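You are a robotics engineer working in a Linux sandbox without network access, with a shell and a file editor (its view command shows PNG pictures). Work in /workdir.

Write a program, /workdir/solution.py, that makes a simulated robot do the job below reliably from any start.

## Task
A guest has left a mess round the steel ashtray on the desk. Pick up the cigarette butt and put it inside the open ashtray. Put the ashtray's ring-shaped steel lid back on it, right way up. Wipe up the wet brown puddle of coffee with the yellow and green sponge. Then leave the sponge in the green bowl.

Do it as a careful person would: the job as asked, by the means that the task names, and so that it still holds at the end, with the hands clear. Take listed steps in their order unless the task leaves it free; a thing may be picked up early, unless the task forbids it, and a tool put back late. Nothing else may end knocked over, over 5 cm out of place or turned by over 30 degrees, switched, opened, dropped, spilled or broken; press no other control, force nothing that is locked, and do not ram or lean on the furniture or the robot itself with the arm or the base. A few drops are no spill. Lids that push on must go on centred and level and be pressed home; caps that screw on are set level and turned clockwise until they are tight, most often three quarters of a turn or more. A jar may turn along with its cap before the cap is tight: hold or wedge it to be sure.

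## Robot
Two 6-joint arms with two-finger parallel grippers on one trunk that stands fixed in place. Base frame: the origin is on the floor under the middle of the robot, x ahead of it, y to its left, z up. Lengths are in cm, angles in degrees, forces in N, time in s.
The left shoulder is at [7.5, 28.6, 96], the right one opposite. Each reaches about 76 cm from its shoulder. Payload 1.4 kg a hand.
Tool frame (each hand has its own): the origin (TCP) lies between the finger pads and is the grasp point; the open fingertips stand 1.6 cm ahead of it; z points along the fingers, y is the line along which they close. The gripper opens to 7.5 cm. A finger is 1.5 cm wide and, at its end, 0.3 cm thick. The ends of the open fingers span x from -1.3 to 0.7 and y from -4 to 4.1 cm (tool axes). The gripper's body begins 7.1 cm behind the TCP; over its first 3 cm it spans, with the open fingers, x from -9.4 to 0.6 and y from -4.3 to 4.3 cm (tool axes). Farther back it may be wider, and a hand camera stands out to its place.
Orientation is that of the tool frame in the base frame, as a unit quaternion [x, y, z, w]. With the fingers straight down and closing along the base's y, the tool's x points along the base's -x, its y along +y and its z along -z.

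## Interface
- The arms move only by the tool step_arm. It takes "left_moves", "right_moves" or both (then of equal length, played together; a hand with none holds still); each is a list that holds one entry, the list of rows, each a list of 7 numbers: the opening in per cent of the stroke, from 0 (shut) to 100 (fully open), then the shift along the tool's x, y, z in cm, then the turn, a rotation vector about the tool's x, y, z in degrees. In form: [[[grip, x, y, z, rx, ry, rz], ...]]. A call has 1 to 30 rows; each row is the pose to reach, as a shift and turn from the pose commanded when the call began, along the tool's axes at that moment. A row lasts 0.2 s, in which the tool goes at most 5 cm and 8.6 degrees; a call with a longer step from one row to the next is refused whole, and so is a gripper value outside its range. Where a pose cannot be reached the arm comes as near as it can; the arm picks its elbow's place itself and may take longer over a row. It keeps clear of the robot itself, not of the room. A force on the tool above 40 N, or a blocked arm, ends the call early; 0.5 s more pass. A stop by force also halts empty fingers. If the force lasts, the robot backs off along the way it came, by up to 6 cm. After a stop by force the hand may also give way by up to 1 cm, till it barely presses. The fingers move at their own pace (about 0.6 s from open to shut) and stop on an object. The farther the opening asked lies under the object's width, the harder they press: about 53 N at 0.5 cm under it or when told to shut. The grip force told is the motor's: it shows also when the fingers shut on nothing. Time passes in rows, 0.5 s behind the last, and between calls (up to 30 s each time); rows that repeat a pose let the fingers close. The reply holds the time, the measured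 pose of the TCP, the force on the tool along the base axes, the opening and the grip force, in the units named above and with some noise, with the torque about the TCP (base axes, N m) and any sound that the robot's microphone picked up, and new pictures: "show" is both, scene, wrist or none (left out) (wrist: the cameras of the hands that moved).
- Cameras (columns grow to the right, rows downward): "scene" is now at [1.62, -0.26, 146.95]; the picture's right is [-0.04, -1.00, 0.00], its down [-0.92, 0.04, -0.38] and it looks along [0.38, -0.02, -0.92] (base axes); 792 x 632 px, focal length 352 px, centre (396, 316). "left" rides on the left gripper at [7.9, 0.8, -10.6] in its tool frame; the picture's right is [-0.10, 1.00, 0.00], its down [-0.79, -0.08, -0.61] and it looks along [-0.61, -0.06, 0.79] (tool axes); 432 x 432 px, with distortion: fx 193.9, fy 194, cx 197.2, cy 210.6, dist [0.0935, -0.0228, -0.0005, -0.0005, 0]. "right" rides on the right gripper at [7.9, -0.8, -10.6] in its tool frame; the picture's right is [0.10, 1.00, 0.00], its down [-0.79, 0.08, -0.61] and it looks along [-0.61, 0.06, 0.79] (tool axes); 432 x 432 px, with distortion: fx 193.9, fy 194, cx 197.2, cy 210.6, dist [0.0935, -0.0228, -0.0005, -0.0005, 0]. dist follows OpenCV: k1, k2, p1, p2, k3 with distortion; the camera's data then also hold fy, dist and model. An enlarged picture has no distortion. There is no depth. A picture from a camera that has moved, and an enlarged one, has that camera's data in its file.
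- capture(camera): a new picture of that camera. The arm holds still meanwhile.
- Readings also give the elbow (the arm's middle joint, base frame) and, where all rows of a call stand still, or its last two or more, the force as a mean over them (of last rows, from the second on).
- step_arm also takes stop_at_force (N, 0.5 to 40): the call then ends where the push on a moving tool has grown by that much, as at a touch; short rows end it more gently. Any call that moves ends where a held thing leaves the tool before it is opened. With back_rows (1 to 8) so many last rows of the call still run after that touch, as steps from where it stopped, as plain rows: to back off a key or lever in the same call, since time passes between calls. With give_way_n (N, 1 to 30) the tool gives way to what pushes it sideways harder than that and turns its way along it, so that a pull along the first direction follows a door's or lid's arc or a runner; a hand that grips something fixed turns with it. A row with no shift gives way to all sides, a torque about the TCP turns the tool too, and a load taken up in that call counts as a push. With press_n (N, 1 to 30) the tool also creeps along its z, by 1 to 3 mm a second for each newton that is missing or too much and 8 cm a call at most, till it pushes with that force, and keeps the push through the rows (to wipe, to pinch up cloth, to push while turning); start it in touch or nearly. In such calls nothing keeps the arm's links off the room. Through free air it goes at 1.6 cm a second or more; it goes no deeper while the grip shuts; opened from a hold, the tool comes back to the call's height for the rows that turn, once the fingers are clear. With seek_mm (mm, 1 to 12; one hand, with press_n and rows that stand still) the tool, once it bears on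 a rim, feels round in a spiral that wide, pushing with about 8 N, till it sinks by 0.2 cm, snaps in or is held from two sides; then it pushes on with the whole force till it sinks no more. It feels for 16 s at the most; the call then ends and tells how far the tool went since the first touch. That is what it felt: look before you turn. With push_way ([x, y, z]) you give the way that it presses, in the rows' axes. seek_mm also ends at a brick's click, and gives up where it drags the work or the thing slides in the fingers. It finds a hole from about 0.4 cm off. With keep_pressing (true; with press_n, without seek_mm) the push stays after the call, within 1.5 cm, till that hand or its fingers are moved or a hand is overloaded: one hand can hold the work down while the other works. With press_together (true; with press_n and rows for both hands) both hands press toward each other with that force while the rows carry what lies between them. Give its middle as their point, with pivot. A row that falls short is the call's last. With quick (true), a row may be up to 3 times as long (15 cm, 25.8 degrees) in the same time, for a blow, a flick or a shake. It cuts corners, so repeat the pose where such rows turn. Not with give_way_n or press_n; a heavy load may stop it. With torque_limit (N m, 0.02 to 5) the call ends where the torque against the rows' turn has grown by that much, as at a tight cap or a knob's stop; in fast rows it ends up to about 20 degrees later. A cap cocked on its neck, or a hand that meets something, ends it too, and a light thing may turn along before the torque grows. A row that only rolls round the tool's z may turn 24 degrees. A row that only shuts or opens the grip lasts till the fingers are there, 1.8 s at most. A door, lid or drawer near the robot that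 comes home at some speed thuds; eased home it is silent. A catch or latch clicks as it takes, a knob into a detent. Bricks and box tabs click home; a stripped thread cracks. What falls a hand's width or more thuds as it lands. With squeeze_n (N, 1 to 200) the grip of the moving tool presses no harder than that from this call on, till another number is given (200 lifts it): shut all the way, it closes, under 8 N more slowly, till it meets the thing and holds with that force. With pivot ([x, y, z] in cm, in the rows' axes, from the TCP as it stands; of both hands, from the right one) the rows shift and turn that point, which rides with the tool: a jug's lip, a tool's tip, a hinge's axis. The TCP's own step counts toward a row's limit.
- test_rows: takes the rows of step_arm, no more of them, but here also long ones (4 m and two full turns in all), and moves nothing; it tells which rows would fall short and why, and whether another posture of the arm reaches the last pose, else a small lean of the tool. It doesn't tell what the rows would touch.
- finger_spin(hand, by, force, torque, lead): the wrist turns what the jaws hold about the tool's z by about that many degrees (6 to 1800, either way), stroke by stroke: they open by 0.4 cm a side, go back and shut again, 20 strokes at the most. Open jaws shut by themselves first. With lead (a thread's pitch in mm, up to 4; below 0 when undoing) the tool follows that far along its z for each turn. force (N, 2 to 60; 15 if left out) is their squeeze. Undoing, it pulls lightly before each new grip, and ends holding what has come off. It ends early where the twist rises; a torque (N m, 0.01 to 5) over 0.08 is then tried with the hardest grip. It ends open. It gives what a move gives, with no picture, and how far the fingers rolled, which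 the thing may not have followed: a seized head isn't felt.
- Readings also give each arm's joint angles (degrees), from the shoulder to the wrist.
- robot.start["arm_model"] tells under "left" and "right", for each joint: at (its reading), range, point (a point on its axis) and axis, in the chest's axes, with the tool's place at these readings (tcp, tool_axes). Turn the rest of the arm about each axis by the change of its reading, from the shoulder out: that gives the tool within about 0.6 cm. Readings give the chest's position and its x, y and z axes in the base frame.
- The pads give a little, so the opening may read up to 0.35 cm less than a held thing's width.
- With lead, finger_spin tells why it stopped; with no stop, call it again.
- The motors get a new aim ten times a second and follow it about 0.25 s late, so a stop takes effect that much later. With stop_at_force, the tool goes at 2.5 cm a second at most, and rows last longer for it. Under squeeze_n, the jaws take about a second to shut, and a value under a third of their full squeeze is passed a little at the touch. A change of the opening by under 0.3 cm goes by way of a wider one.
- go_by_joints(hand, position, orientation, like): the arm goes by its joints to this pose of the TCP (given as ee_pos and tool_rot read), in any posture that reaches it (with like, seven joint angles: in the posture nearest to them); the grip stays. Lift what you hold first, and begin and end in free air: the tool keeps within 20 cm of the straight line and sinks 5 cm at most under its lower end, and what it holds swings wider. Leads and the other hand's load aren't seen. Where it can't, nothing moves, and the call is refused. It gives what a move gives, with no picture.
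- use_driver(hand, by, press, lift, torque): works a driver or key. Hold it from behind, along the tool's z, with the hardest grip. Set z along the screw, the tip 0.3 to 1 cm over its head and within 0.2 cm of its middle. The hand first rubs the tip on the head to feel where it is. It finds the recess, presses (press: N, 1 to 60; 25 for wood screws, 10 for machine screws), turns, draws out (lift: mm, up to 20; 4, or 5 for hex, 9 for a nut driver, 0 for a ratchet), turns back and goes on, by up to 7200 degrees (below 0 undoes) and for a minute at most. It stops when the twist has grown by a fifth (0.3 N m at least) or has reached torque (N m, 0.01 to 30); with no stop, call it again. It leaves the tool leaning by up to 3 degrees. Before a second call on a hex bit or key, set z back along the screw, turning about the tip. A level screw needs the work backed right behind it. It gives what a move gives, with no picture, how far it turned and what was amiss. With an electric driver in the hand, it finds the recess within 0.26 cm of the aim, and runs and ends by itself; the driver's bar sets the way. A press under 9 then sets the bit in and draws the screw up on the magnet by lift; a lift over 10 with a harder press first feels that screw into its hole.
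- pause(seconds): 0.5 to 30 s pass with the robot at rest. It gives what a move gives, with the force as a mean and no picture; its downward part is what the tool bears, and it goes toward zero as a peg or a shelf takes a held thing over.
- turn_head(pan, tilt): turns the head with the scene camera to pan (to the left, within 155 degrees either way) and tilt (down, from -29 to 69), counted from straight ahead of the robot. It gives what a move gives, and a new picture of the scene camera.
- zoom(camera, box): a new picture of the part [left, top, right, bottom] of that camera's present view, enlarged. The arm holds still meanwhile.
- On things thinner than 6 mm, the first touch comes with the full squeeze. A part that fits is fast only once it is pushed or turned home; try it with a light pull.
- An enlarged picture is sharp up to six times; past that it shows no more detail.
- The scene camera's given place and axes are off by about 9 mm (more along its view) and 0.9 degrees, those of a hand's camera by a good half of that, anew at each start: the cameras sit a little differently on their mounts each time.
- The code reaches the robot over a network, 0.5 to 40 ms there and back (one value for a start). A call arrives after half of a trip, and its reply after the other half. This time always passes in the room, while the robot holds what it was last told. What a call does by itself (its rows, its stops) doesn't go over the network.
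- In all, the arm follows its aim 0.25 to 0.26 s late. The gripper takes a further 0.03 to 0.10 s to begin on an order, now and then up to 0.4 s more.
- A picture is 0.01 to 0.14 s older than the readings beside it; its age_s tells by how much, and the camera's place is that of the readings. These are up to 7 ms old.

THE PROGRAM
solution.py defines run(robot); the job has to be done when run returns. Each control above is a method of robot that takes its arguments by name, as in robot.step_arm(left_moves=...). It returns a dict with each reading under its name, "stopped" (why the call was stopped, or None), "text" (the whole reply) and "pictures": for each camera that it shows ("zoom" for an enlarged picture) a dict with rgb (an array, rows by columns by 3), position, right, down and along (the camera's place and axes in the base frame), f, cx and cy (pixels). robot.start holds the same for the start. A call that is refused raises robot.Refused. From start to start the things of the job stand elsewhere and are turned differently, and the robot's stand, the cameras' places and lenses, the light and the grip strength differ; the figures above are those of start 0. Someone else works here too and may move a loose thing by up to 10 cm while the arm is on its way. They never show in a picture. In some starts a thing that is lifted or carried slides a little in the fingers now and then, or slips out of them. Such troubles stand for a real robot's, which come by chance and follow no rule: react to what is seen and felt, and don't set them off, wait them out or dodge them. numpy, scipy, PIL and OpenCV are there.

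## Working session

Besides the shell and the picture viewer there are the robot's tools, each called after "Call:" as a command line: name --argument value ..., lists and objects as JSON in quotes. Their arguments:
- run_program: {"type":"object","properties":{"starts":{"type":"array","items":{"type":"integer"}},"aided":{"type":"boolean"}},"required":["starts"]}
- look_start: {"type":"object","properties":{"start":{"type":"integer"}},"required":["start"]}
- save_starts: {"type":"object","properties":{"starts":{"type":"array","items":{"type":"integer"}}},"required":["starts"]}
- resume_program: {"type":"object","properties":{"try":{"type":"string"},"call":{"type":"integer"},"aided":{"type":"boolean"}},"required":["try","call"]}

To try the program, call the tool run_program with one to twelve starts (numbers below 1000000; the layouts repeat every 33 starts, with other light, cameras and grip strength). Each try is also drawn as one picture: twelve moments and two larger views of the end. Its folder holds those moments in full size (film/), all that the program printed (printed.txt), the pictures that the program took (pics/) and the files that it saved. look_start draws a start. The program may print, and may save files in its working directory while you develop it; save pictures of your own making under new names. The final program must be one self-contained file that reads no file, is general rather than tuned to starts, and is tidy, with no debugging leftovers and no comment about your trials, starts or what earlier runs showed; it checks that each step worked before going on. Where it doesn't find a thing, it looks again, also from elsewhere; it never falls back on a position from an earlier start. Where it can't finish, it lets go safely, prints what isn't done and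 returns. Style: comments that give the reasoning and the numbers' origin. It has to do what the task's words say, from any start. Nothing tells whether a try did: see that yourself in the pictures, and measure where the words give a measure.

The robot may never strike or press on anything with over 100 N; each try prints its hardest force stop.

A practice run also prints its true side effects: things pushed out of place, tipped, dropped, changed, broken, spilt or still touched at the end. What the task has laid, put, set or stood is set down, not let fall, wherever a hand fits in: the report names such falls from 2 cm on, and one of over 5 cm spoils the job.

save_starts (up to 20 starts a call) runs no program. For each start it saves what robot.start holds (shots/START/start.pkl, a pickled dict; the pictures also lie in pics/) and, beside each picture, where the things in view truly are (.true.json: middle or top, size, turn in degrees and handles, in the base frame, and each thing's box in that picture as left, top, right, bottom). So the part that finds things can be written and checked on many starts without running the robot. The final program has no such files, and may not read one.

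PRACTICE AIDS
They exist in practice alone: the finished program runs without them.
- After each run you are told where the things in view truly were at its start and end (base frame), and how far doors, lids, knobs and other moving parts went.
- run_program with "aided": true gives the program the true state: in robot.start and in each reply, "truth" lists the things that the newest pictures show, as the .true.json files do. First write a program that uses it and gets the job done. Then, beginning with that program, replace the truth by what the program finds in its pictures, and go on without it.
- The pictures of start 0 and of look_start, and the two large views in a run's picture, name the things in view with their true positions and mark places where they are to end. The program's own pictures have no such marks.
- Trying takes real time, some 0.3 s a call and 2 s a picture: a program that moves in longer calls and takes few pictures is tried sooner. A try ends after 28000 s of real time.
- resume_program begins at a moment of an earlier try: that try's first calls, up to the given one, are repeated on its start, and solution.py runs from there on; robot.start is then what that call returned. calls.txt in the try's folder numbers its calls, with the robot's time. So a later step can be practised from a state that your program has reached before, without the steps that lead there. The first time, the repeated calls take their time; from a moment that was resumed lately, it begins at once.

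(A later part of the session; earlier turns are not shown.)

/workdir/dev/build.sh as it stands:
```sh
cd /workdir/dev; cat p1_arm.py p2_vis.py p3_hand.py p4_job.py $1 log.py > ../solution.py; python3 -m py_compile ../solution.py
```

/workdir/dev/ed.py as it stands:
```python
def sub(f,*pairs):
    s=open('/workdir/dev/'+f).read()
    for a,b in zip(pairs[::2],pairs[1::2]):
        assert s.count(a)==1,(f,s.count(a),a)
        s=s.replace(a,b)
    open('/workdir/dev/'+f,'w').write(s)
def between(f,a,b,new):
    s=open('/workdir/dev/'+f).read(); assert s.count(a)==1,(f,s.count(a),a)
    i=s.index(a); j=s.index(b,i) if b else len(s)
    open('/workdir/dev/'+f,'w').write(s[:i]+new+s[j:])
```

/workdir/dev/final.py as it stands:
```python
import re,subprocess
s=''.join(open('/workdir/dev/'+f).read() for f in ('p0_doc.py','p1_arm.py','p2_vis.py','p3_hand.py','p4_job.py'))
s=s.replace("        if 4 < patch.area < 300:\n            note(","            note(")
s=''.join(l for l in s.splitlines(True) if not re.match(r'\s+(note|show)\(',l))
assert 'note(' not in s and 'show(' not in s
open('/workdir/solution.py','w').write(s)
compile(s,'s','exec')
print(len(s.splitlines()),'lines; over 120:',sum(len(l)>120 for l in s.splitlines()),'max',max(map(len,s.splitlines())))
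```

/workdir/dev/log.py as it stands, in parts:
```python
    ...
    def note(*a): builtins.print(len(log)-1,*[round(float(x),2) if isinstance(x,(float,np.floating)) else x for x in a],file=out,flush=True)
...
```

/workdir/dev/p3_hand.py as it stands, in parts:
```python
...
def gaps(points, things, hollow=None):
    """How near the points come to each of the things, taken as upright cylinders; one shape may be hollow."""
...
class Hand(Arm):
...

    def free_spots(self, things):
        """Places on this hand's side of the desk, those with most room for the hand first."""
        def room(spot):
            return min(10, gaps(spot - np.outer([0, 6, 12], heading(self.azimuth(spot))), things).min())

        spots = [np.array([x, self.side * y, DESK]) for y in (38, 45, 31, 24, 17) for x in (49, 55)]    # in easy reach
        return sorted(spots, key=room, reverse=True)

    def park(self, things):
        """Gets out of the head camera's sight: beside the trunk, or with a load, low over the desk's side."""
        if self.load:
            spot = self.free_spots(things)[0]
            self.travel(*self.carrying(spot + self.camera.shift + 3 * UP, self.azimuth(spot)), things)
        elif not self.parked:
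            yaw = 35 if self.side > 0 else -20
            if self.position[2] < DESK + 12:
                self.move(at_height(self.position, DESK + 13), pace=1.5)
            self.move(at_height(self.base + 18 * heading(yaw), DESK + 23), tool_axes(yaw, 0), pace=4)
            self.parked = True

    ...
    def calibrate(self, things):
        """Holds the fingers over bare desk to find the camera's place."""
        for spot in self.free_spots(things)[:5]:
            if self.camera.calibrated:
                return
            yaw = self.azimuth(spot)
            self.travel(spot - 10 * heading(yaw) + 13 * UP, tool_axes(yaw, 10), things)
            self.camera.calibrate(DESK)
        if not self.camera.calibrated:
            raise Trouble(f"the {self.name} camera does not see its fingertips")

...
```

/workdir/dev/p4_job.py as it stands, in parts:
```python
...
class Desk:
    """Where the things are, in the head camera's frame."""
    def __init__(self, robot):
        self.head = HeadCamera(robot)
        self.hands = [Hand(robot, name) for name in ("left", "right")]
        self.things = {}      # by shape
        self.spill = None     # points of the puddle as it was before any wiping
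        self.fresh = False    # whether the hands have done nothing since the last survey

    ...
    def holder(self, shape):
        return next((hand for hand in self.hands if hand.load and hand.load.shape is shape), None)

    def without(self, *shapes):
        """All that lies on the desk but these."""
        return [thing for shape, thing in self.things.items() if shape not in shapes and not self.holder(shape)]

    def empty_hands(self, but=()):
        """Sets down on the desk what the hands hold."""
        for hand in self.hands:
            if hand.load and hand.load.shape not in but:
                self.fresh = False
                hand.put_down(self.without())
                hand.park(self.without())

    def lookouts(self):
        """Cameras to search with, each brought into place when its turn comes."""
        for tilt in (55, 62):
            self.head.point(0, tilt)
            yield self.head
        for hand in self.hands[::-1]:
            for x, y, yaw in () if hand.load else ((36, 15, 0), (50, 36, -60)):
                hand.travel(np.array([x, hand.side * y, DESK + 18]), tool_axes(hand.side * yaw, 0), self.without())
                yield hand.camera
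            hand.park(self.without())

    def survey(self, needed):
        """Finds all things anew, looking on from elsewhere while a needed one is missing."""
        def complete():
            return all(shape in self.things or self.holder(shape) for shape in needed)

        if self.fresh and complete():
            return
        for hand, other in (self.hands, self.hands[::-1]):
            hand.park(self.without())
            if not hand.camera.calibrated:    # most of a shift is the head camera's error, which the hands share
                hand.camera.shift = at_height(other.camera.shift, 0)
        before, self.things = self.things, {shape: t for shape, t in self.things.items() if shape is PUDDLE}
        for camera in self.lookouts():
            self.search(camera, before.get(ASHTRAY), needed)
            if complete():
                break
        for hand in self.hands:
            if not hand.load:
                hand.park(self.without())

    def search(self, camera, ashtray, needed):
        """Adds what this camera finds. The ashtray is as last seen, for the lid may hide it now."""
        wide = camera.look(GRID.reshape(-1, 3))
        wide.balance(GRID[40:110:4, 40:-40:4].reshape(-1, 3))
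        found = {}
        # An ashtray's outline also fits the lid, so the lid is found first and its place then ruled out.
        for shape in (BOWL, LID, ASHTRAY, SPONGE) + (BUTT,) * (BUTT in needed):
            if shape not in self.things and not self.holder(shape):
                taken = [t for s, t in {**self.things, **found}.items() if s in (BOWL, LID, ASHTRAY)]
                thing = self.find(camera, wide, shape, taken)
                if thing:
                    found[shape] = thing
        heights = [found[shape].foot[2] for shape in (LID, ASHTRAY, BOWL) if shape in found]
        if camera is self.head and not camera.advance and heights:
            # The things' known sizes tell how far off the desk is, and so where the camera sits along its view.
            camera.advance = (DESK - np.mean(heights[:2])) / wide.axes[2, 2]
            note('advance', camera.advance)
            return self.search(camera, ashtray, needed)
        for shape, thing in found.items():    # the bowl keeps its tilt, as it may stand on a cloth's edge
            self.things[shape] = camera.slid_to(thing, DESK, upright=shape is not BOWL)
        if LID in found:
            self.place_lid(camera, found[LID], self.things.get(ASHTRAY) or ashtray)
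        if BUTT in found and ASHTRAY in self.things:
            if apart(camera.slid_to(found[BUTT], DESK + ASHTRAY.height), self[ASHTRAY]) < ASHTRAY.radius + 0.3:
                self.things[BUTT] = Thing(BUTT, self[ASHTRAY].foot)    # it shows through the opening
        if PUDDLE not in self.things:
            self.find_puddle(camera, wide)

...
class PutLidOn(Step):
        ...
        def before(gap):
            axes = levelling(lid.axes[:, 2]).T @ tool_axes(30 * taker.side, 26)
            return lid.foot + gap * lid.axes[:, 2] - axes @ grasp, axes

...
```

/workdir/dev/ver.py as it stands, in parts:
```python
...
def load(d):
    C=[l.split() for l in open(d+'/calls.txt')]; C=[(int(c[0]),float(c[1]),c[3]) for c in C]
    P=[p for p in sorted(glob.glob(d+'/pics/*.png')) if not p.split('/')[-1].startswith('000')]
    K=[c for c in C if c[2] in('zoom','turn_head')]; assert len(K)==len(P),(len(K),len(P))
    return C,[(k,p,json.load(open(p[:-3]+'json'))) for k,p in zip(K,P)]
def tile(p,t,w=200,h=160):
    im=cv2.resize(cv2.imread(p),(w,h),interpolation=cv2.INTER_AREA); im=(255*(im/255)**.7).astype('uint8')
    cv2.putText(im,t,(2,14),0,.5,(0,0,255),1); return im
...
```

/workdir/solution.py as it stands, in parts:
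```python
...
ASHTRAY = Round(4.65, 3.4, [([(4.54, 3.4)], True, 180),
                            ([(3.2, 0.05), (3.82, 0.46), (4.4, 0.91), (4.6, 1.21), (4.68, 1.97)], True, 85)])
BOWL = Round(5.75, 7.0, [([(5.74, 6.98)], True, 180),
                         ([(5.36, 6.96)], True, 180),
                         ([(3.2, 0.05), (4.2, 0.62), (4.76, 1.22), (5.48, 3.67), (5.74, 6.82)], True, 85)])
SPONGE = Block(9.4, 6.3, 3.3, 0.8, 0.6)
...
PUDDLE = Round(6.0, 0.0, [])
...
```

View /workdir/dev/ver2.png

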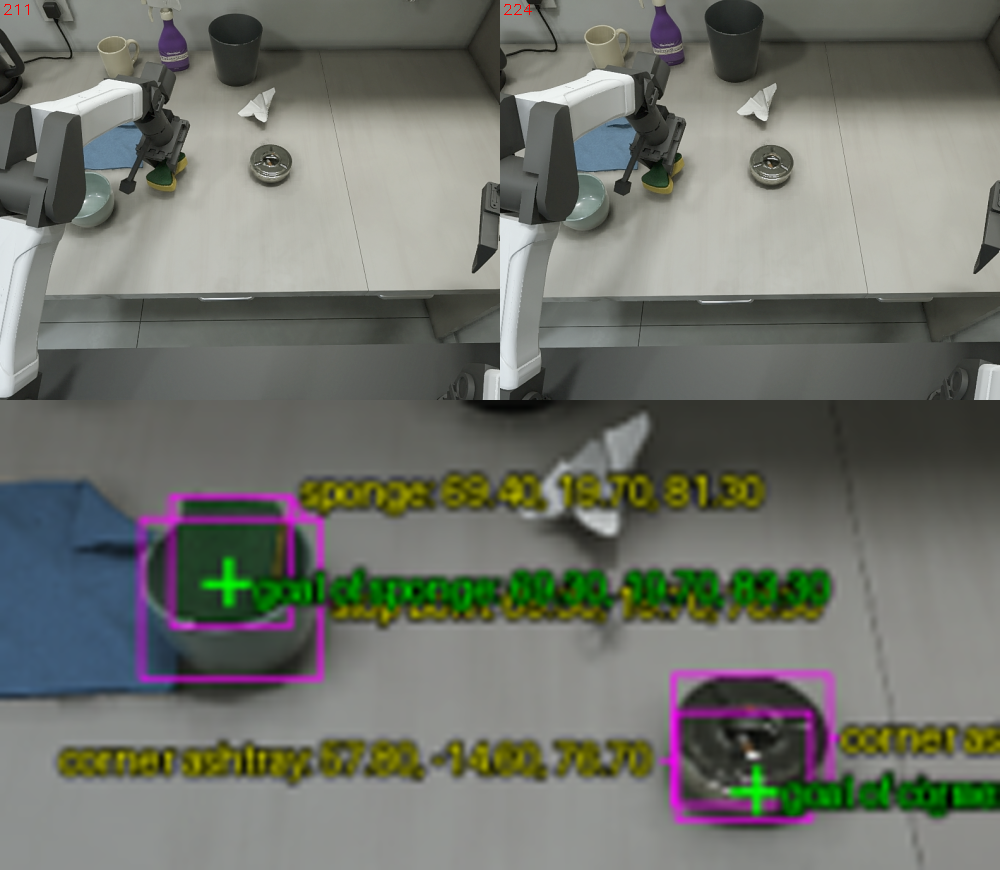

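```bash
cd /workdir/dev; cp ../solution.py final_v1.py; mkdir -p old5; cp p[0-4]*.py old5/; python3 - <<'E'
from ed import sub
sub('p3_hand.py',
'''    def free_spots(self, things):
        """Places on this hand's side of the desk, those with most room for the hand first."""
        def room(spot):
            return min(10, gaps(''','''    def free_spots(self, things, enough):
        """Places on this hand's side of the desk by their room for the hand; given enough, the outer ones first."""
        def room(spot):
            return min(enough, gaps(''',
'''            spot = self.free_spots(things)[0]
''','''            spot = self.free_spots(things, self.load.shape.radius)[0]
''',
'''        for spot in self.free_spots(things)[:5]:''','''        for spot in self.free_spots(things, 10)[:5]:''')
sub('p4_job.py',
'''        self.things = {}      # by shape
        self.spill = None     # points of the puddle as it was before any wiping
        self.fresh = False    #''','''        self.things = {}       # by shape, as the newest survey found them
        self.last_seen = {}    # from the surveys before it: the hands must also keep clear of what is hidden now
        self.spill = None      # points of the puddle as it was before any wiping
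        self.fresh = False     #''',
'''        return [thing for shape, thing in self.things.items() if shape not in shapes and not self.holder(shape)]
''','''        known = {**self.last_seen, **self.things}
        return [thing for shape, thing in known.items() if shape not in shapes and not self.holder(shape)]
''',
'''            yield self.head
        for hand in self.hands[::-1]:
            for x, y, yaw in () if hand.load else ((36, 15, 0), (50, 36, -60)):
''','''            yield self.head
        if any(hand.load for hand in self.hands):    # an arm that waits over the desk may be in the way
            self.empty_hands()
            yield self.head
        for hand in self.hands[::-1]:
            for x, y, yaw in ((36, 15, 0), (50, 36, -60)):
''',
'''        before, self.things = self.things, {shape: t for shape, t in self.things.items() if shape is PUDDLE}
        for camera in self.lookouts():
            self.search(camera, before.get(ASHTRAY), needed)
''','''        self.last_seen.update(self.things)
        self.things = {shape: thing for shape, thing in self.things.items() if shape is PUDDLE}
        for camera in self.lookouts():
            self.search(camera, needed)
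''',
'''    def search(self, camera, ashtray, needed):
        """Adds what this camera finds. The ashtray is as last seen, for the lid may hide it now."""
''','''    def search(self, camera, needed):
        """Adds what this camera finds."""
''',
'''            return self.search(camera, ashtray, needed)''','''            return self.search(camera, needed)''',
'''self.things.get(ASHTRAY) or ashtray)''','''self.things.get(ASHTRAY) or self.last_seen.get(ASHTRAY))''')
E
cat > x_hide.py <<'E'


_find = Desk.find
_desk = []
_init = Desk.__init__
def _i(self, robot): _init(self, robot); _desk.append(self)
Desk.__init__ = _i
def _f(camera, wide, shape, taken):
    if shape is BOWL and _desk[0].holder(SPONGE):
        r = _find(camera, wide, shape, taken)
        note('FAULT bowl hidden', r and r.score, _desk[0].holder(SPONGE).position)
        return None
    return _find(camera, wide, shape, taken)
Desk.find = staticmethod(_f)
E
sh build.sh x_hide.py; python3 - <<'E'
import cv2,json
im=cv2.imread('/workdir/start0/pics/000_scene.png')
t=[t for t in json.load(open('/workdir/shots/0/pics/000_scene.true.json'))['things'] if t['name']=='slop bowl'][0]
l,tp,r,b=map(int,t['box'])
cv2.imwrite('/workdir/dev/a.png',cv2.resize(im[tp-25:b+25,l-20:l+280],None,fx=3,fy=3,interpolation=cv2.INTER_CUBIC))
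E
```

```text
(no output)
```

Call:
run_program --starts '[55,53,138]' --aided true

```text
start 55: the program ran to its end; ended at 355 s after 243 calls; force stops 0; side effects: none; picture: runs/034_start55/film.png
truly, at the start (base frame, cm): cigarette butt middle [36.3, -11.1, 75.4], turned 41.0 degrees; corner ashtray middle [58.3, -7.1, 76.7], turned 98.0 degrees; corner ashtray lid middle [35.0, 3.9, 75.7], turned -101.0 degrees; sponge middle [40.7, 15.6, 76.6]; slop bowl middle [47.2, 33.2, 78.5], turned 42.0 degrees; middle desk drawer middle [48.0, 3.5, 63.8], slid to 0.0 (shut 0.0, open 29.0)
truly, at the end (base frame, cm): cigarette butt middle [59.0, -6.6, 75.8], turned 16.0 degrees; corner ashtray middle [58.3, -7.1, 76.7], turned 98.0 degrees; corner ashtray lid middle [58.4, -7.1, 78.3], turned -124.0 degrees; sponge middle [47.2, 33.1, 80.2]; slop bowl middle [47.2, 33.2, 78.5], turned 42.0 degrees; yellow flask middle [3.7, -55.7, 82.8], turned 180.0 degrees; right desk drawer middle [48.4, -36.2, 64.1], slid to 0.0 (shut 0.0, open 29.0)
truly, parts that move: middle desk drawer slides from 0 (shut) to 290 (open) mm: 0 at the start, 0 to 0 on the way, 0 at the end; right desk drawer slides from 0 (shut) to 290 (open) mm: 0 at the start, 0 to 0 on the way, 0 at the end; socket switch turns from -7 (shut) to 7 (open) degrees: -7 at the start, -7 to -7 on the way, -7 at the end; left desk drawer slides from 0 (shut) to 290 (open) mm: 0 at the start, 0 to 0 on the way, 0 at the end; kettle switch turns from 0 (shut) to 14 (open) degrees: 0 at the start, 0 to 0 on the way, 0 at the end

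start 53: the program ran to its end; ended at 337 s after 237 calls; force stops 0; side effects: none; picture: runs/034_start53/film.png
truly, at the start (base frame, cm): cigarette butt middle [37.0, -11.4, 75.4], turned 12.0 degrees; corner ashtray middle [53.9, -6.7, 76.7], turned 78.0 degrees; corner ashtray lid middle [38.2, -2.1, 75.7], turned 68.0 degrees; sponge middle [38.9, 16.7, 76.6]; slop bowl middle [49.2, 30.7, 78.5], turned -151.0 degrees
truly, at the end (base frame, cm): cigarette butt middle [54.4, -6.4, 75.8], turned 23.0 degrees; corner ashtray middle [53.9, -6.7, 76.7], turned 77.0 degrees; corner ashtray lid middle [54.1, -6.7, 78.3], turned 55.0 degrees; sponge middle [49.2, 30.7, 80.2]; slop bowl middle [49.2, 30.7, 78.5], turned -151.0 degrees; yellow flask middle [8.7, -55.7, 82.8], turned -180.0 degrees
truly, parts that move: right desk drawer slides from 0 (shut) to 290 (open) mm: 0 at the start, 0 to 0 on the way, 0 at the end; middle desk drawer slides from 0 (shut) to 290 (open) mm: 0 at the start, 0 to 0 on the way, 0 at the end; left desk drawer slides from 0 (shut) to 290 (open) mm: 0 at the start, 0 to 0 on the way, 0 at the end; kettle switch turns from 0 (shut) to 14 (open) degrees: 0 at the start, 0 to 0 on the way, 0 at the end

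start 138: the program ran to its end; ended at 339 s after 242 calls; force stops 0; side effects: none; picture: runs/034_start138/film.png
truly, at the start (base frame, cm): cigarette butt middle [42.1, -31.1, 75.4], turned -57.0 degrees; corner ashtray middle [52.1, -19.7, 76.7], turned -25.0 degrees; corner ashtray lid middle [35.2, -5.5, 75.7], turned -54.0 degrees; sponge middle [35.9, 8.7, 76.6]; slop bowl middle [43.2, 30.9, 78.5], turned 161.0 degrees; middle desk drawer middle [48.0, 3.5, 63.8], slid to 0.0 (shut 0.0, open 29.0)
truly, at the end (base frame, cm): cigarette butt middle [52.9, -20.1, 75.8], turned 11.0 degrees; corner ashtray middle [52.1, -19.7, 76.7], turned -25.0 degrees; corner ashtray lid middle [52.0, -19.8, 78.3], turned -81.0 degrees; sponge middle [43.2, 30.9, 80.5]; slop bowl middle [43.2, 30.9, 78.5], turned 161.0 degrees; yellow flask middle [3.7, -55.7, 82.8], turned 180.0 degrees; right desk drawer middle [48.4, -36.2, 64.1], slid to 0.0 (shut 0.0, open 29.0); talc bottle middle [-2.4, -65.9, 78.3], turned -130.0 degrees
truly, parts that move: middle desk drawer slides from 0 (shut) to 290 (open) mm: 0 at the start, 0 to 0 on the way, 0 at the end; right desk drawer slides from 0 (shut) to 290 (open) mm: 0 at the start, 0 to 0 on the way, 0 at the end; socket switch turns from -7 (shut) to 7 (open) degrees: -7 at the start, -7 to -7 on the way, -7 at the end; left desk drawer slides from 0 (shut) to 290 (open) mm: 0 at the start, 0 to 0 on the way, 0 at the end; surface cleaner bottle trigger turns from 0 (shut) to 20 (open) degrees: -0 at the start, -0 to -0 on the way, -0 at the end
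```

View /workdir/dev/a.png

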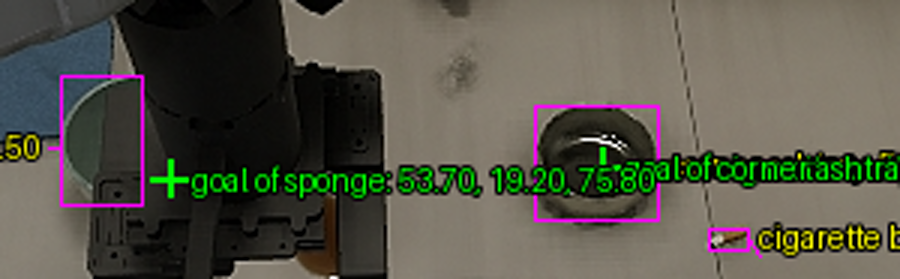

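```bash
cd /workdir/dev; for s in 55 53 138; do echo == $s; grep -E 'FAULT|TROUBLE|PRINT|Error| film|plan sponge|stowed' ../runs/034_start$s/notes.txt | cut -c1-100; done; python3 - <<'E'
import pickle,glob
for d in sorted(glob.glob('/workdir/runs/03[14]_*'))[:8]:
    L=pickle.load(open(d+'/log.pkl','rb')); T={}
    for n,k,r in L:
        for t in r.get('truth') or []: T[t['name']]=t
    print(d[-8:],[(T[n].get('foot_top_z'),T[n].get('tilt')) for n in ('corner ashtray','corner ashtray lid','slop bowl')],T['sponge'].get('top_z'),T['sponge']['centre'][2])
E
```

```text
== 55
105 plan sponge left 19 [-25.64  35.06 110.04  19.41  11.15 -34.9 ]
163 film [-1.34 -0.4   0.68  1.  ] [-2.19 -1.48  0.94  2.43]
167 FAULT bowl hidden 0.77 [48.29 47.01 80.33]
175 FAULT bowl hidden 0.75 [48.29 47.01 80.33]
198 plan sponge left 16 [-44.94  63.02  56.63  47.73  -2.23   2.17]
231 stowed 0 [-0.15 -0.13  3.06] [-0.11 -0.21 -0.33]
== 53
96 plan sponge left 28 [-15.61  30.12 119.73  20.38 -26.37  68.79]
157 film [-0.64  0.18  1.    1.33] [-2.14 -1.11  2.14  6.82]
161 FAULT bowl hidden 0.83 [48.41 45.28 80.38]
169 FAULT bowl hidden 0.86 [48.41 45.28 80.38]
195 plan sponge left 13 [-40.    56.85  68.68  45.89   0.75  -1.79]
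226 stowed 0 [-0.21  0.    3.12] [-0.14 -0.03 -0.4 ]
== 138
95 plan sponge left 19 [-36.97  32.39 114.18  25.8   17.45 -65.94]
157 film [-1.23 -0.35  0.72  1.47] [-2.09 -1.65  1.63  3.55]
166 FAULT bowl hidden 0.58 [55.67 16.87 80.43]
177 FAULT bowl hidden 0.61 [55.67 16.87 80.43]
199 plan sponge left 19 [-43.15  57.68  67.7   36.27  -4.31   4.  ]
231 stowed 0 [-0.3   0.02  3.54] [-0.25  0.07 -0.  ]
start105 [([75.0, 78.4], 0), ([77.6, 79.1], 0), ([75.0, 82.0], 0)] 82.0 80.4
start106 [([75.0, 78.4], 0), ([77.6, 79.1], 0), ([75.3, 82.6], 1)] 83.1 81.3
start107 [([75.0, 78.4], 0), ([77.6, 79.1], 0), ([75.0, 82.0], 0)] 82.0 80.4
start108 [([75.0, 78.4], 0), ([77.6, 79.1], 0), ([74.7, 82.8], 4)] 83.0 81.0
start109 [([75.0, 78.4], 0), ([77.6, 79.1], 0), ([74.8, 82.6], 3)] 82.8 81.0
start110 [([75.0, 78.4], 0), ([77.6, 79.1], 0), ([74.8, 82.7], 4)] 83.0 81.1
start111 [([75.0, 78.4], 0), ([77.6, 79.1], 0), ([75.0, 82.0], 0)] 82.3 80.6
start112 [([75.0, 78.4], 0), ([77.6, 79.1], 0), ([74.8, 82.6], 3)] 82.4 80.7
```

```bash
cd /workdir/dev; python3 - <<'E'
from ed import sub
sub('p3_hand.py','''self.free_spots(things, self.load.shape.radius)[0]
''','''self.free_spots(things, 4)[0]    # about half the hand's width
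''')
E
python3 final.py; cp ../solution.py final_v2.py
```

```text
1511 lines; over 120: 0 max 120
```

Call:
run_program --starts '[32,54,56,57,58,59,60,61,62,63,88,171]'

```text
start 32: the program ran to its end; ended at 273 s after 190 calls; force stops 0; side effects: none; picture: runs/035_start32/film.png
truly, at the start (base frame, cm): cigarette butt middle [52.2, -25.9, 75.4], turned 24.0 degrees; corner ashtray middle [54.1, -11.8, 76.7], turned 19.0 degrees; corner ashtray lid middle [38.6, 4.6, 75.7], turned -3.0 degrees; sponge middle [37.9, 18.4, 76.6]; slop bowl middle [55.6, 30.8, 78.5], turned -125.0 degrees; yellow flask middle [8.7, -55.7, 82.8], turned 180.0 degrees; crumpled tissue middle [6.4, -63.4, 73.9], its own corners [[4.7, -59.6, 76.3], [8.9, -59.4, 73.8], [9.9, -65.7, 75.7], [6.1, -66.8, 77.2]], 55% lying open
truly, at the end (base frame, cm): cigarette butt middle [54.3, -11.4, 75.8], turned 21.0 degrees; corner ashtray middle [54.0, -11.9, 76.7], turned 19.0 degrees; corner ashtray lid middle [54.1, -11.9, 78.3], turned -30.0 degrees; sponge middle [55.6, 30.8, 80.3]; slop bowl middle [55.6, 30.8, 78.5], turned -125.0 degrees; yellow flask middle [8.7, -55.7, 82.8], turned 180.0 degrees
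truly, parts that move: right desk drawer slides from 0 (shut) to 290 (open) mm: 0 at the start, 0 to 0 on the way, 0 at the end; middle desk drawer slides from 0 (shut) to 290 (open) mm: 0 at the start, 0 to 0 on the way, 0 at the end; left desk drawer slides from 0 (shut) to 290 (open) mm: 0 at the start, 0 to 0 on the way, 0 at the end; kettle switch turns from 0 (shut) to 14 (open) degrees: 0 at the start, 0 to 0 on the way, 0 at the end

start 54: the program ran to its end; ended at 275 s after 191 calls; force stops 0; side effects: none; picture: runs/035_start54/film.png
truly, at the start (base frame, cm): cigarette butt middle [40.4, -16.9, 75.4], turned 96.0 degrees; corner ashtray middle [57.8, -14.5, 76.7], turned -124.0 degrees; corner ashtray lid middle [42.8, -7.3, 75.7], turned 164.0 degrees; sponge middle [40.4, 23.9, 76.6]; slop bowl middle [69.3, 19.7, 78.5], turned -45.0 degrees
truly, at the end (base frame, cm): cigarette butt middle [58.6, -14.7, 75.8], turned 12.0 degrees; corner ashtray middle [57.9, -14.5, 76.7], turned -124.0 degrees; corner ashtray lid middle [58.1, -14.5, 78.3], turned 148.0 degrees; sponge middle [69.4, 19.5, 81.1]; slop bowl middle [69.3, 19.7, 78.5], turned -46.0 degrees; yellow flask middle [8.7, -55.7, 82.8], turned 180.0 degrees
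truly, parts that move: right desk drawer slides from 0 (shut) to 290 (open) mm: 0 at the start, 0 to 0 on the way, 0 at the end; middle desk drawer slides from 0 (shut) to 290 (open) mm: 0 at the start, 0 to 0 on the way, 0 at the end; left desk drawer slides from 0 (shut) to 290 (open) mm: 0 at the start, 0 to 0 on the way, 0 at the end; surface cleaner bottle trigger turns from 0 (shut) to 20 (open) degrees: -0 at the start, -0 to -0 on the way, -0 at the end

start 56: the program ran to its end; ended at 268 s after 191 calls; force stops 0; side effects: none; picture: runs/035_start56/film.png
truly, at the start (base frame, cm): cigarette butt middle [49.7, -27.1, 75.4], turned -141.0 degrees; corner ashtray middle [53.3, -18.0, 76.7], turned 6.0 degrees; corner ashtray lid middle [33.4, -12.1, 75.7], turned -52.0 degrees; sponge middle [36.5, 15.6, 76.6]; slop bowl middle [55.6, 21.2, 78.5], turned -69.0 degrees; right desk drawer middle [48.4, -46.2, 64.1], slid to 0.0 (shut 0.0, open 29.0); middle desk drawer middle [48.0, -6.5, 63.8], slid to 0.0 (shut 0.0, open 29.0)
truly, at the end (base frame, cm): cigarette butt middle [52.7, -18.3, 75.8], turned -164.0 degrees; corner ashtray middle [53.3, -18.0, 76.7], turned 6.0 degrees; corner ashtray lid middle [53.2, -18.1, 78.3], turned -72.0 degrees; sponge middle [55.6, 21.2, 80.4]; slop bowl middle [55.6, 21.2, 78.5], turned -69.0 degrees; right desk drawer middle [48.4, -46.2, 64.1], slid to 0.0 (shut 0.0, open 29.0); left desk drawer middle [48.0, 46.3, 63.8], slid to 0.0 (shut 0.0, open 29.0)
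truly, parts that move: right desk drawer slides from 0 (shut) to 290 (open) mm: 0 at the start, 0 to 0 on the way, 0 at the end; middle desk drawer slides from 0 (shut) to 290 (open) mm: 0 at the start, 0 to 0 on the way, 0 at the end; left desk drawer slides from 0 (shut) to 290 (open) mm: 0 at the start, 0 to 0 on the way, 0 at the end; kettle switch turns from 0 (shut) to 14 (open) degrees: 0 at the start, 0 to 0 on the way, 0 at the end; surface cleaner bottle trigger turns from 0 (shut) to 20 (open) degrees: -0 at the start, -0 to -0 on the way, -0 at the end

start 57: the program ran to its end; ended at 292 s after 201 calls; force stops 0; side effects: none; picture: runs/035_start57/film.png
truly, at the start (base frame, cm): cigarette butt middle [39.2, -36.8, 75.4], turned -68.0 degrees; corner ashtray middle [41.2, -17.7, 76.7], turned 18.0 degrees; corner ashtray lid middle [37.9, 0.0, 75.7], turned -16.0 degrees; sponge middle [38.6, 16.1, 76.6]; slop bowl middle [62.8, 23.4, 78.7], turned 176.0 degrees
truly, at the end (base frame, cm): cigarette butt middle [42.3, -17.0, 75.8], turned 22.0 degrees; corner ashtray middle [41.7, -17.4, 76.7], turned 24.0 degrees; corner ashtray lid middle [41.8, -17.3, 78.3], turned -39.0 degrees; sponge middle [62.7, 23.4, 80.6]; slop bowl middle [62.8, 23.4, 78.7], turned 176.0 degrees; yellow flask middle [8.7, -60.7, 82.8], turned 180.0 degrees
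truly, parts that move: right desk drawer slides from 0 (shut) to 290 (open) mm: 0 at the start, 0 to 0 on the way, 0 at the end; socket switch turns from -7 (shut) to 7 (open) degrees: -7 at the start, -7 to -7 on the way, -7 at the end; middle desk drawer slides from 0 (shut) to 290 (open) mm: 0 at the start, 0 to 0 on the way, 0 at the end; left desk drawer slides from 0 (shut) to 290 (open) mm: 0 at the start, 0 to 0 on the way, 0 at the end; kettle switch turns from 0 (shut) to 14 (open) degrees: 0 at the start, 0 to 0 on the way, 0 at the end; surface cleaner bottle trigger turns from 0 (shut) to 20 (open) degrees: -0 at the start, -0 to -0 on the way, -0 at the end

start 58: the program ran to its end; ended at 1219 s after 1149 calls; force stops 0; side effects: none; picture: runs/035_start58/film.png
truly, at the start (base frame, cm): cigarette butt middle [43.2, -4.6, 75.4], turned -158.0 degrees; corner ashtray middle [57.7, -9.0, 76.7], turned -145.0 degrees; corner ashtray lid middle [38.7, 7.9, 75.7], turned -46.0 degrees; sponge middle [46.3, 26.5, 76.6]; slop bowl middle [59.9, 31.9, 78.5], turned 45.0 degrees; flask cap middle [8.7, -50.7, 92.6], turned 180.0 degrees; yellow flask middle [8.7, -50.7, 82.8], turned 180.0 degrees; crumpled tissue middle [6.4, -58.4, 73.9], its own corners [[4.7, -54.6, 76.3], [8.9, -54.4, 73.8], [9.9, -60.7, 75.7], [6.1, -61.8, 77.2]], 55% lying open; talc bottle middle [2.6, -60.9, 78.3], turned -130.0 degrees; middle desk drawer middle [53.0, 8.5, 63.8], slid to 0.0 (shut 0.0, open 29.0)
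truly, at the end (base frame, cm): cigarette butt middle [43.2, -4.6, 75.4], turned -158.0 degrees; corner ashtray middle [57.7, -9.0, 76.7], turned -145.0 degrees; corner ashtray lid middle [38.7, 7.9, 75.7], turned -46.0 degrees; sponge middle [59.9, 31.8, 80.5]; slop bowl middle [59.9, 31.9, 78.5], turned 45.0 degrees; flask cap middle [8.7, -50.7, 92.6], turned 180.0 degrees; yellow flask middle [8.7, -50.7, 82.8], turned 180.0 degrees; talc bottle middle [2.6, -60.9, 78.3], turned -130.0 degrees; black flip-top case middle [1.2, -65.9, 75.7], turned 180.0 degrees
truly, parts that move: middle desk drawer slides from 0 (shut) to 290 (open) mm: 0 at the start, 0 to 0 on the way, 0 at the end; right desk drawer slides from 0 (shut) to 290 (open) mm: 0 at the start, 0 to 0 on the way, 0 at the end; socket switch turns from -7 (shut) to 7 (open) degrees: -7 at the start, -7 to -7 on the way, -7 at the end; left desk drawer slides from 0 (shut) to 290 (open) mm: 0 at the start, 0 to 0 on the way, 0 at the end; surface cleaner bottle trigger turns from 0 (shut) to 20 (open) degrees: -0 at the start, -0 to -0 on the way, -0 at the end
Not done: the butt is not in the ashtray
Not done: the lid is not on the ashtray

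start 59: the program ran to its end; ended at 280 s after 188 calls; force stops 0; side effects: none; picture: runs/035_start59/film.png
truly, at the start (base frame, cm): cigarette butt middle [33.6, -25.4, 75.4], turned 99.0 degrees; corner ashtray middle [62.2, -16.9, 76.7], turned -143.0 degrees; corner ashtray lid middle [37.0, -11.0, 75.7], turned 180.0 degrees; sponge middle [35.8, 8.1, 76.6]; slop bowl middle [50.3, 24.0, 78.5], turned -61.0 degrees; middle desk drawer middle [48.0, -6.5, 63.8], slid to 0.0 (shut 0.0, open 29.0)
truly, at the end (base frame, cm): cigarette butt middle [62.7, -15.4, 75.8], turned 11.0 degrees; corner ashtray middle [62.1, -16.8, 76.7], turned -143.0 degrees; corner ashtray lid middle [62.1, -16.7, 78.3], turned 163.0 degrees; sponge middle [50.3, 24.0, 80.4]; slop bowl middle [50.3, 24.0, 78.5], turned -61.0 degrees; yellow flask middle [3.7, -65.7, 82.8], turned 180.0 degrees; right desk drawer middle [48.4, -46.2, 64.1], slid to 0.0 (shut 0.0, open 29.0); left desk drawer middle [48.0, 46.3, 63.8], slid to 0.0 (shut 0.0, open 29.0)
truly, parts that move: middle desk drawer slides from 0 (shut) to 290 (open) mm: 0 at the start, 0 to 0 on the way, 0 at the end; left desk drawer slides from 0 (shut) to 290 (open) mm: 0 at the start, 0 to 0 on the way, 0 at the end; right desk drawer slides from 0 (shut) to 290 (open) mm: 0 at the start, 0 to 0 on the way, 0 at the end; kettle switch turns from 0 (shut) to 14 (open) degrees: 0 at the start, 0 to 0 on the way, 0 at the end

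start 60: the program ran to its end; ended at 261 s after 182 calls; force stops 0; side effects: none; picture: runs/035_start60/film.png
truly, at the start (base frame, cm): cigarette butt middle [40.3, -8.5, 75.4], turned 10.0 degrees; corner ashtray middle [39.7, -17.9, 76.7], turned 170.0 degrees; corner ashtray lid middle [33.1, 1.6, 75.7], turned -97.0 degrees; sponge middle [39.5, 22.1, 76.6]; slop bowl middle [63.2, 15.3, 78.5], turned -9.0 degrees; middle desk drawer middle [48.0, 3.5, 63.8], slid to 0.0 (shut 0.0, open 29.0)
truly, at the end (base frame, cm): cigarette butt middle [40.9, -16.6, 75.8], turned 24.0 degrees; corner ashtray middle [40.4, -17.3, 76.7], turned 179.0 degrees; corner ashtray lid middle [40.5, -17.4, 78.3], turned -128.0 degrees; sponge middle [63.2, 15.2, 80.7]; slop bowl middle [63.2, 15.3, 78.5], turned -9.0 degrees; yellow flask middle [3.7, -55.7, 82.8], turned 180.0 degrees; crumpled tissue middle [1.4, -63.4, 73.9], its own corners [[-0.3, -59.6, 76.3], [3.9, -59.4, 73.8], [4.9, -65.7, 75.7], [1.1, -66.8, 77.2]], 55% lying open; right desk drawer middle [48.4, -36.2, 64.1], slid to 0.0 (shut 0.0, open 29.0); talc bottle middle [-2.4, -65.9, 78.3], turned -130.0 degrees
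truly, parts that move: middle desk drawer slides from 0 (shut) to 290 (open) mm: 0 at the start, 0 to 0 on the way, 0 at the end; right desk drawer slides from 0 (shut) to 290 (open) mm: 0 at the start, 0 to 0 on the way, 0 at the end; left desk drawer slides from 0 (shut) to 290 (open) mm: 0 at the start, 0 to 0 on the way, 0 at the end; kettle switch turns from 0 (shut) to 14 (open) degrees: 0 at the start, 0 to 0 on the way, 0 at the end; surface cleaner bottle trigger turns from 0 (shut) to 20 (open) degrees: -0 at the start, -0 to -0 on the way, -0 at the end

start 61: the program ran to its end; ended at 275 s after 194 calls; force stops 0; side effects: none; picture: runs/035_start61/film.png
truly, at the start (base frame, cm): cigarette butt middle [54.1, -26.1, 75.4], turned 18.0 degrees; corner ashtray middle [62.3, -17.0, 76.7], turned -65.0 degrees; corner ashtray lid middle [43.7, -14.6, 75.7], turned 109.0 degrees; sponge middle [37.6, 20.1, 76.6]; slop bowl middle [56.4, 21.3, 78.5], turned 170.0 degrees; yellow flask middle [8.7, -60.7, 82.8], turned 180.0 degrees; crumpled tissue middle [6.4, -68.4, 73.9], its own corners [[4.7, -64.6, 76.3], [8.9, -64.4, 73.8], [9.9, -70.7, 75.7], [6.1, -71.8, 77.2]], 55% lying open
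truly, at the end (base frame, cm): corner ashtray middle [62.3, -17.0, 76.7], turned -65.0 degrees; corner ashtray lid middle [62.4, -16.9, 78.3], turned 98.0 degrees; sponge middle [56.4, 21.3, 80.7]; slop bowl middle [56.4, 21.3, 78.5], turned 170.0 degrees; yellow flask middle [8.7, -60.7, 82.8], turned 180.0 degrees
truly, parts that move: right desk drawer slides from 0 (shut) to 290 (open) mm: 0 at the start, 0 to 0 on the way, 0 at the end; middle desk drawer slides from 0 (shut) to 290 (open) mm: 0 at the start, 0 to 0 on the way, 0 at the end; left desk drawer slides from 0 (shut) to 290 (open) mm: 0 at the start, 0 to 0 on the way, 0 at the end; kettle switch turns from 0 (shut) to 14 (open) degrees: 0 at the start, 0 to 0 on the way, 0 at the end

start 62: the program ran to its end; ended at 270 s after 189 calls; force stops 0; side effects: none; picture: runs/035_start62/film.png
truly, at the start (base frame, cm): cigarette butt middle [34.4, -37.6, 75.4], turned 106.0 degrees; corner ashtray middle [56.8, -19.2, 76.7], turned 153.0 degrees; corner ashtray lid middle [36.6, -9.7, 75.7], turned -96.0 degrees; sponge middle [38.9, 20.8, 76.6]; slop bowl middle [54.7, 17.9, 78.5], turned -25.0 degrees; middle desk drawer middle [48.0, -1.5, 63.8], slid to 0.0 (shut 0.0, open 29.0)
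truly, at the end (base frame, cm): corner ashtray middle [56.8, -19.2, 76.7], turned 153.0 degrees; corner ashtray lid middle [56.8, -19.3, 78.3], turned -118.0 degrees; sponge middle [54.7, 17.7, 80.5]; slop bowl middle [54.7, 17.9, 78.5], turned -25.0 degrees; yellow flask middle [3.7, -60.7, 82.8], turned 180.0 degrees; right desk drawer middle [48.4, -41.2, 64.1], slid to 0.0 (shut 0.0, open 29.0); left desk drawer middle [48.0, 51.3, 63.8], slid to 0.0 (shut 0.0, open 29.0)
truly, parts that move: middle desk drawer slides from 0 (shut) to 290 (open) mm: 0 at the start, 0 to 0 on the way, 0 at the end; right desk drawer slides from 0 (shut) to 290 (open) mm: 0 at the start, 0 to 0 on the way, 0 at the end; left desk drawer slides from 0 (shut) to 290 (open) mm: 0 at the start, 0 to 0 on the way, 0 at the end; kettle switch turns from 0 (shut) to 14 (open) degrees: 0 at the start, 0 to 0 on the way, 0 at the end; surface cleaner bottle trigger turns from 0 (shut) to 20 (open) degrees: -0 at the start, -0 to -0 on the way, -0 at the end

start 63: the program ran to its end; ended at 271 s after 186 calls; force stops 0; side effects: none; picture: runs/035_start63/film.png
truly, at the start (base frame, cm): cigarette butt middle [31.3, -21.5, 75.4], turned -134.0 degrees; corner ashtray middle [54.1, -27.6, 76.7], turned -125.0 degrees; corner ashtray lid middle [35.5, -9.1, 75.7], turned 116.0 degrees; sponge middle [34.5, 8.0, 76.6]; slop bowl middle [62.1, 18.1, 78.9], turned 36.0 degrees; middle desk drawer middle [48.0, -6.5, 63.8], slid to 0.0 (shut 0.0, open 29.0)
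truly, at the end (base frame, cm): cigarette butt middle [53.6, -28.0, 75.8], turned 179.0 degrees; corner ashtray middle [54.2, -27.6, 76.7], turned -124.0 degrees; corner ashtray lid middle [54.1, -27.8, 78.3], turned 80.0 degrees; sponge middle [62.2, 18.1, 80.9]; slop bowl middle [62.2, 18.1, 78.9], turned 36.0 degrees; yellow flask middle [3.7, -65.7, 82.8], turned 180.0 degrees; right desk drawer middle [48.4, -46.2, 64.1], slid to 0.0 (shut 0.0, open 29.0); left desk drawer middle [48.0, 46.3, 63.8], slid to 0.0 (shut 0.0, open 29.0)
truly, parts that move: middle desk drawer slides from 0 (shut) to 290 (open) mm: 0 at the start, 0 to 0 on the way, 0 at the end; left desk drawer slides from 0 (shut) to 290 (open) mm: 0 at the start, 0 to 0 on the way, 0 at the end; right desk drawer slides from 0 (shut) to 290 (open) mm: 0 at the start, 0 to 0 on the way, 0 at the end; kettle switch turns from 0 (shut) to 14 (open) degrees: 0 at the start, 0 to 0 on the way, 0 at the end; surface cleaner bottle trigger turns from 0 (shut) to 20 (open) degrees: -0 at the start, -0 to -0 on the way, -0 at the end

start 88: the program ran to its end; ended at 265 s after 189 calls; force stops 0; side effects: none; picture: runs/035_start88/film.png
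truly, at the start (base frame, cm): cigarette butt middle [36.3, -11.1, 75.4], turned 41.0 degrees; corner ashtray middle [58.3, -7.1, 76.7], turned 98.0 degrees; corner ashtray lid middle [35.0, 3.9, 75.7], turned -101.0 degrees; sponge middle [40.7, 15.6, 76.6]; slop bowl middle [47.2, 33.2, 78.5], turned 42.0 degrees; middle desk drawer middle [48.0, 3.5, 63.8], slid to 0.0 (shut 0.0, open 29.0)
truly, at the end (base frame, cm): cigarette butt middle [58.5, -6.8, 75.8], turned 19.0 degrees; corner ashtray middle [58.2, -7.1, 76.7], turned 98.0 degrees; corner ashtray lid middle [58.2, -7.1, 78.3], turned -127.0 degrees; sponge middle [44.9, 40.2, 80.3]; slop bowl middle [44.9, 40.1, 78.5], turned 43.0 degrees; yellow flask middle [3.7, -55.7, 82.8], turned 180.0 degrees; right desk drawer middle [48.4, -36.2, 64.1], slid to 0.0 (shut 0.0, open 29.0); talc bottle middle [-2.4, -65.9, 78.3], turned -130.0 degrees
truly, parts that move: middle desk drawer slides from 0 (shut) to 290 (open) mm: 0 at the start, 0 to 0 on the way, 0 at the end; right desk drawer slides from 0 (shut) to 290 (open) mm: 0 at the start, 0 to 0 on the way, 0 at the end; socket switch turns from -7 (shut) to 7 (open) degrees: -7 at the start, -7 to -7 on the way, -7 at the end; left desk drawer slides from 0 (shut) to 290 (open) mm: 0 at the start, 0 to 0 on the way, 0 at the end; kettle switch turns from 0 (shut) to 14 (open) degrees: 0 at the start, 0 to 0 on the way, 0 at the end

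start 171: the program ran to its end; ended at 270 s after 189 calls; force stops 0; side effects: none; picture: runs/035_start171/film.png
truly, at the start (base frame, cm): cigarette butt middle [42.1, -31.1, 75.4], turned -57.0 degrees; corner ashtray middle [52.1, -19.7, 76.7], turned -25.0 degrees; corner ashtray lid middle [35.2, -5.5, 75.7], turned -54.0 degrees; sponge middle [35.9, 8.7, 76.6]; slop bowl middle [43.2, 30.9, 78.5], turned 161.0 degrees; middle desk drawer middle [48.0, 3.5, 63.8], slid to 0.0 (shut 0.0, open 29.0)
truly, at the end (base frame, cm): cigarette butt middle [52.9, -20.0, 75.8], turned 9.0 degrees; corner ashtray middle [52.0, -19.8, 76.7], turned -25.0 degrees; corner ashtray lid middle [52.1, -19.8, 78.3], turned -83.0 degrees; sponge middle [43.2, 30.9, 80.2]; slop bowl middle [43.2, 30.9, 78.5], turned 161.0 degrees; yellow flask middle [3.7, -55.7, 82.8], turned 180.0 degrees; right desk drawer middle [48.4, -36.2, 64.1], slid to 0.0 (shut 0.0, open 29.0)
truly, parts that move: middle desk drawer slides from 0 (shut) to 290 (open) mm: 0 at the start, 0 to 0 on the way, 0 at the end; right desk drawer slides from 0 (shut) to 290 (open) mm: 0 at the start, 0 to 0 on the way, 0 at the end; socket switch turns from -7 (shut) to 7 (open) degrees: -7 at the start, -7 to -7 on the way, -7 at the end; left desk drawer slides from 0 (shut) to 290 (open) mm: 0 at the start, 0 to 0 on the way, 0 at the end; kettle switch turns from 0 (shut) to 14 (open) degrees: 0 at the start, 0 to 0 on the way, 0 at the end
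```

```bash
cd /workdir/dev; python3 - <<'E'
from ver import *
C,Z=load('/workdir/runs/035_start58')
print(''.join(c[2][0] for c in C[:150]))
zs=[z for z in Z if z[0][0]<75]
print([(z[0][0],round(z[2]['position'][2])) for z in zs])
h=[z for z in zs if z[2]['position'][2]<130][:6]
t=[tile(z[1],str(z[0][0]),300,270) for z in [zs[1],[z for z in zs if z[0][0]<h[0][0][0]][-2]]+h]
cv2.imwrite('ver2.png',np.vstack([np.hstack(t[:4]),np.hstack(t[4:])]))
E
```

```text
sstzzzzzzzzzzzzzsszszsszszsszszsszszsszszpsstzzzzzzsszszsszszsszszsszszsszszpsstzzzzzzsszszsszszsszszsszszsszszpsstzzzzzzsszszsszszsszszsszszsszszpsst
[(3, 149), (4, 149), (5, 149), (6, 149), (7, 149), (8, 149), (9, 149), (10, 149), (11, 149), (12, 149), (13, 149), (14, 149), (15, 149), (16, 149), (19, 97), (21, 97), (24, 97), (26, 97), (29, 97), (31, 97), (34, 97), (36, 97), (39, 97), (41, 97), (45, 149), (46, 149), (47, 149), (48, 149), (49, 149), (50, 149), (51, 149), (54, 97), (56, 97), (59, 97), (61, 97), (64, 97), (66, 97), (69, 97), (71, 97), (74, 97)]
```

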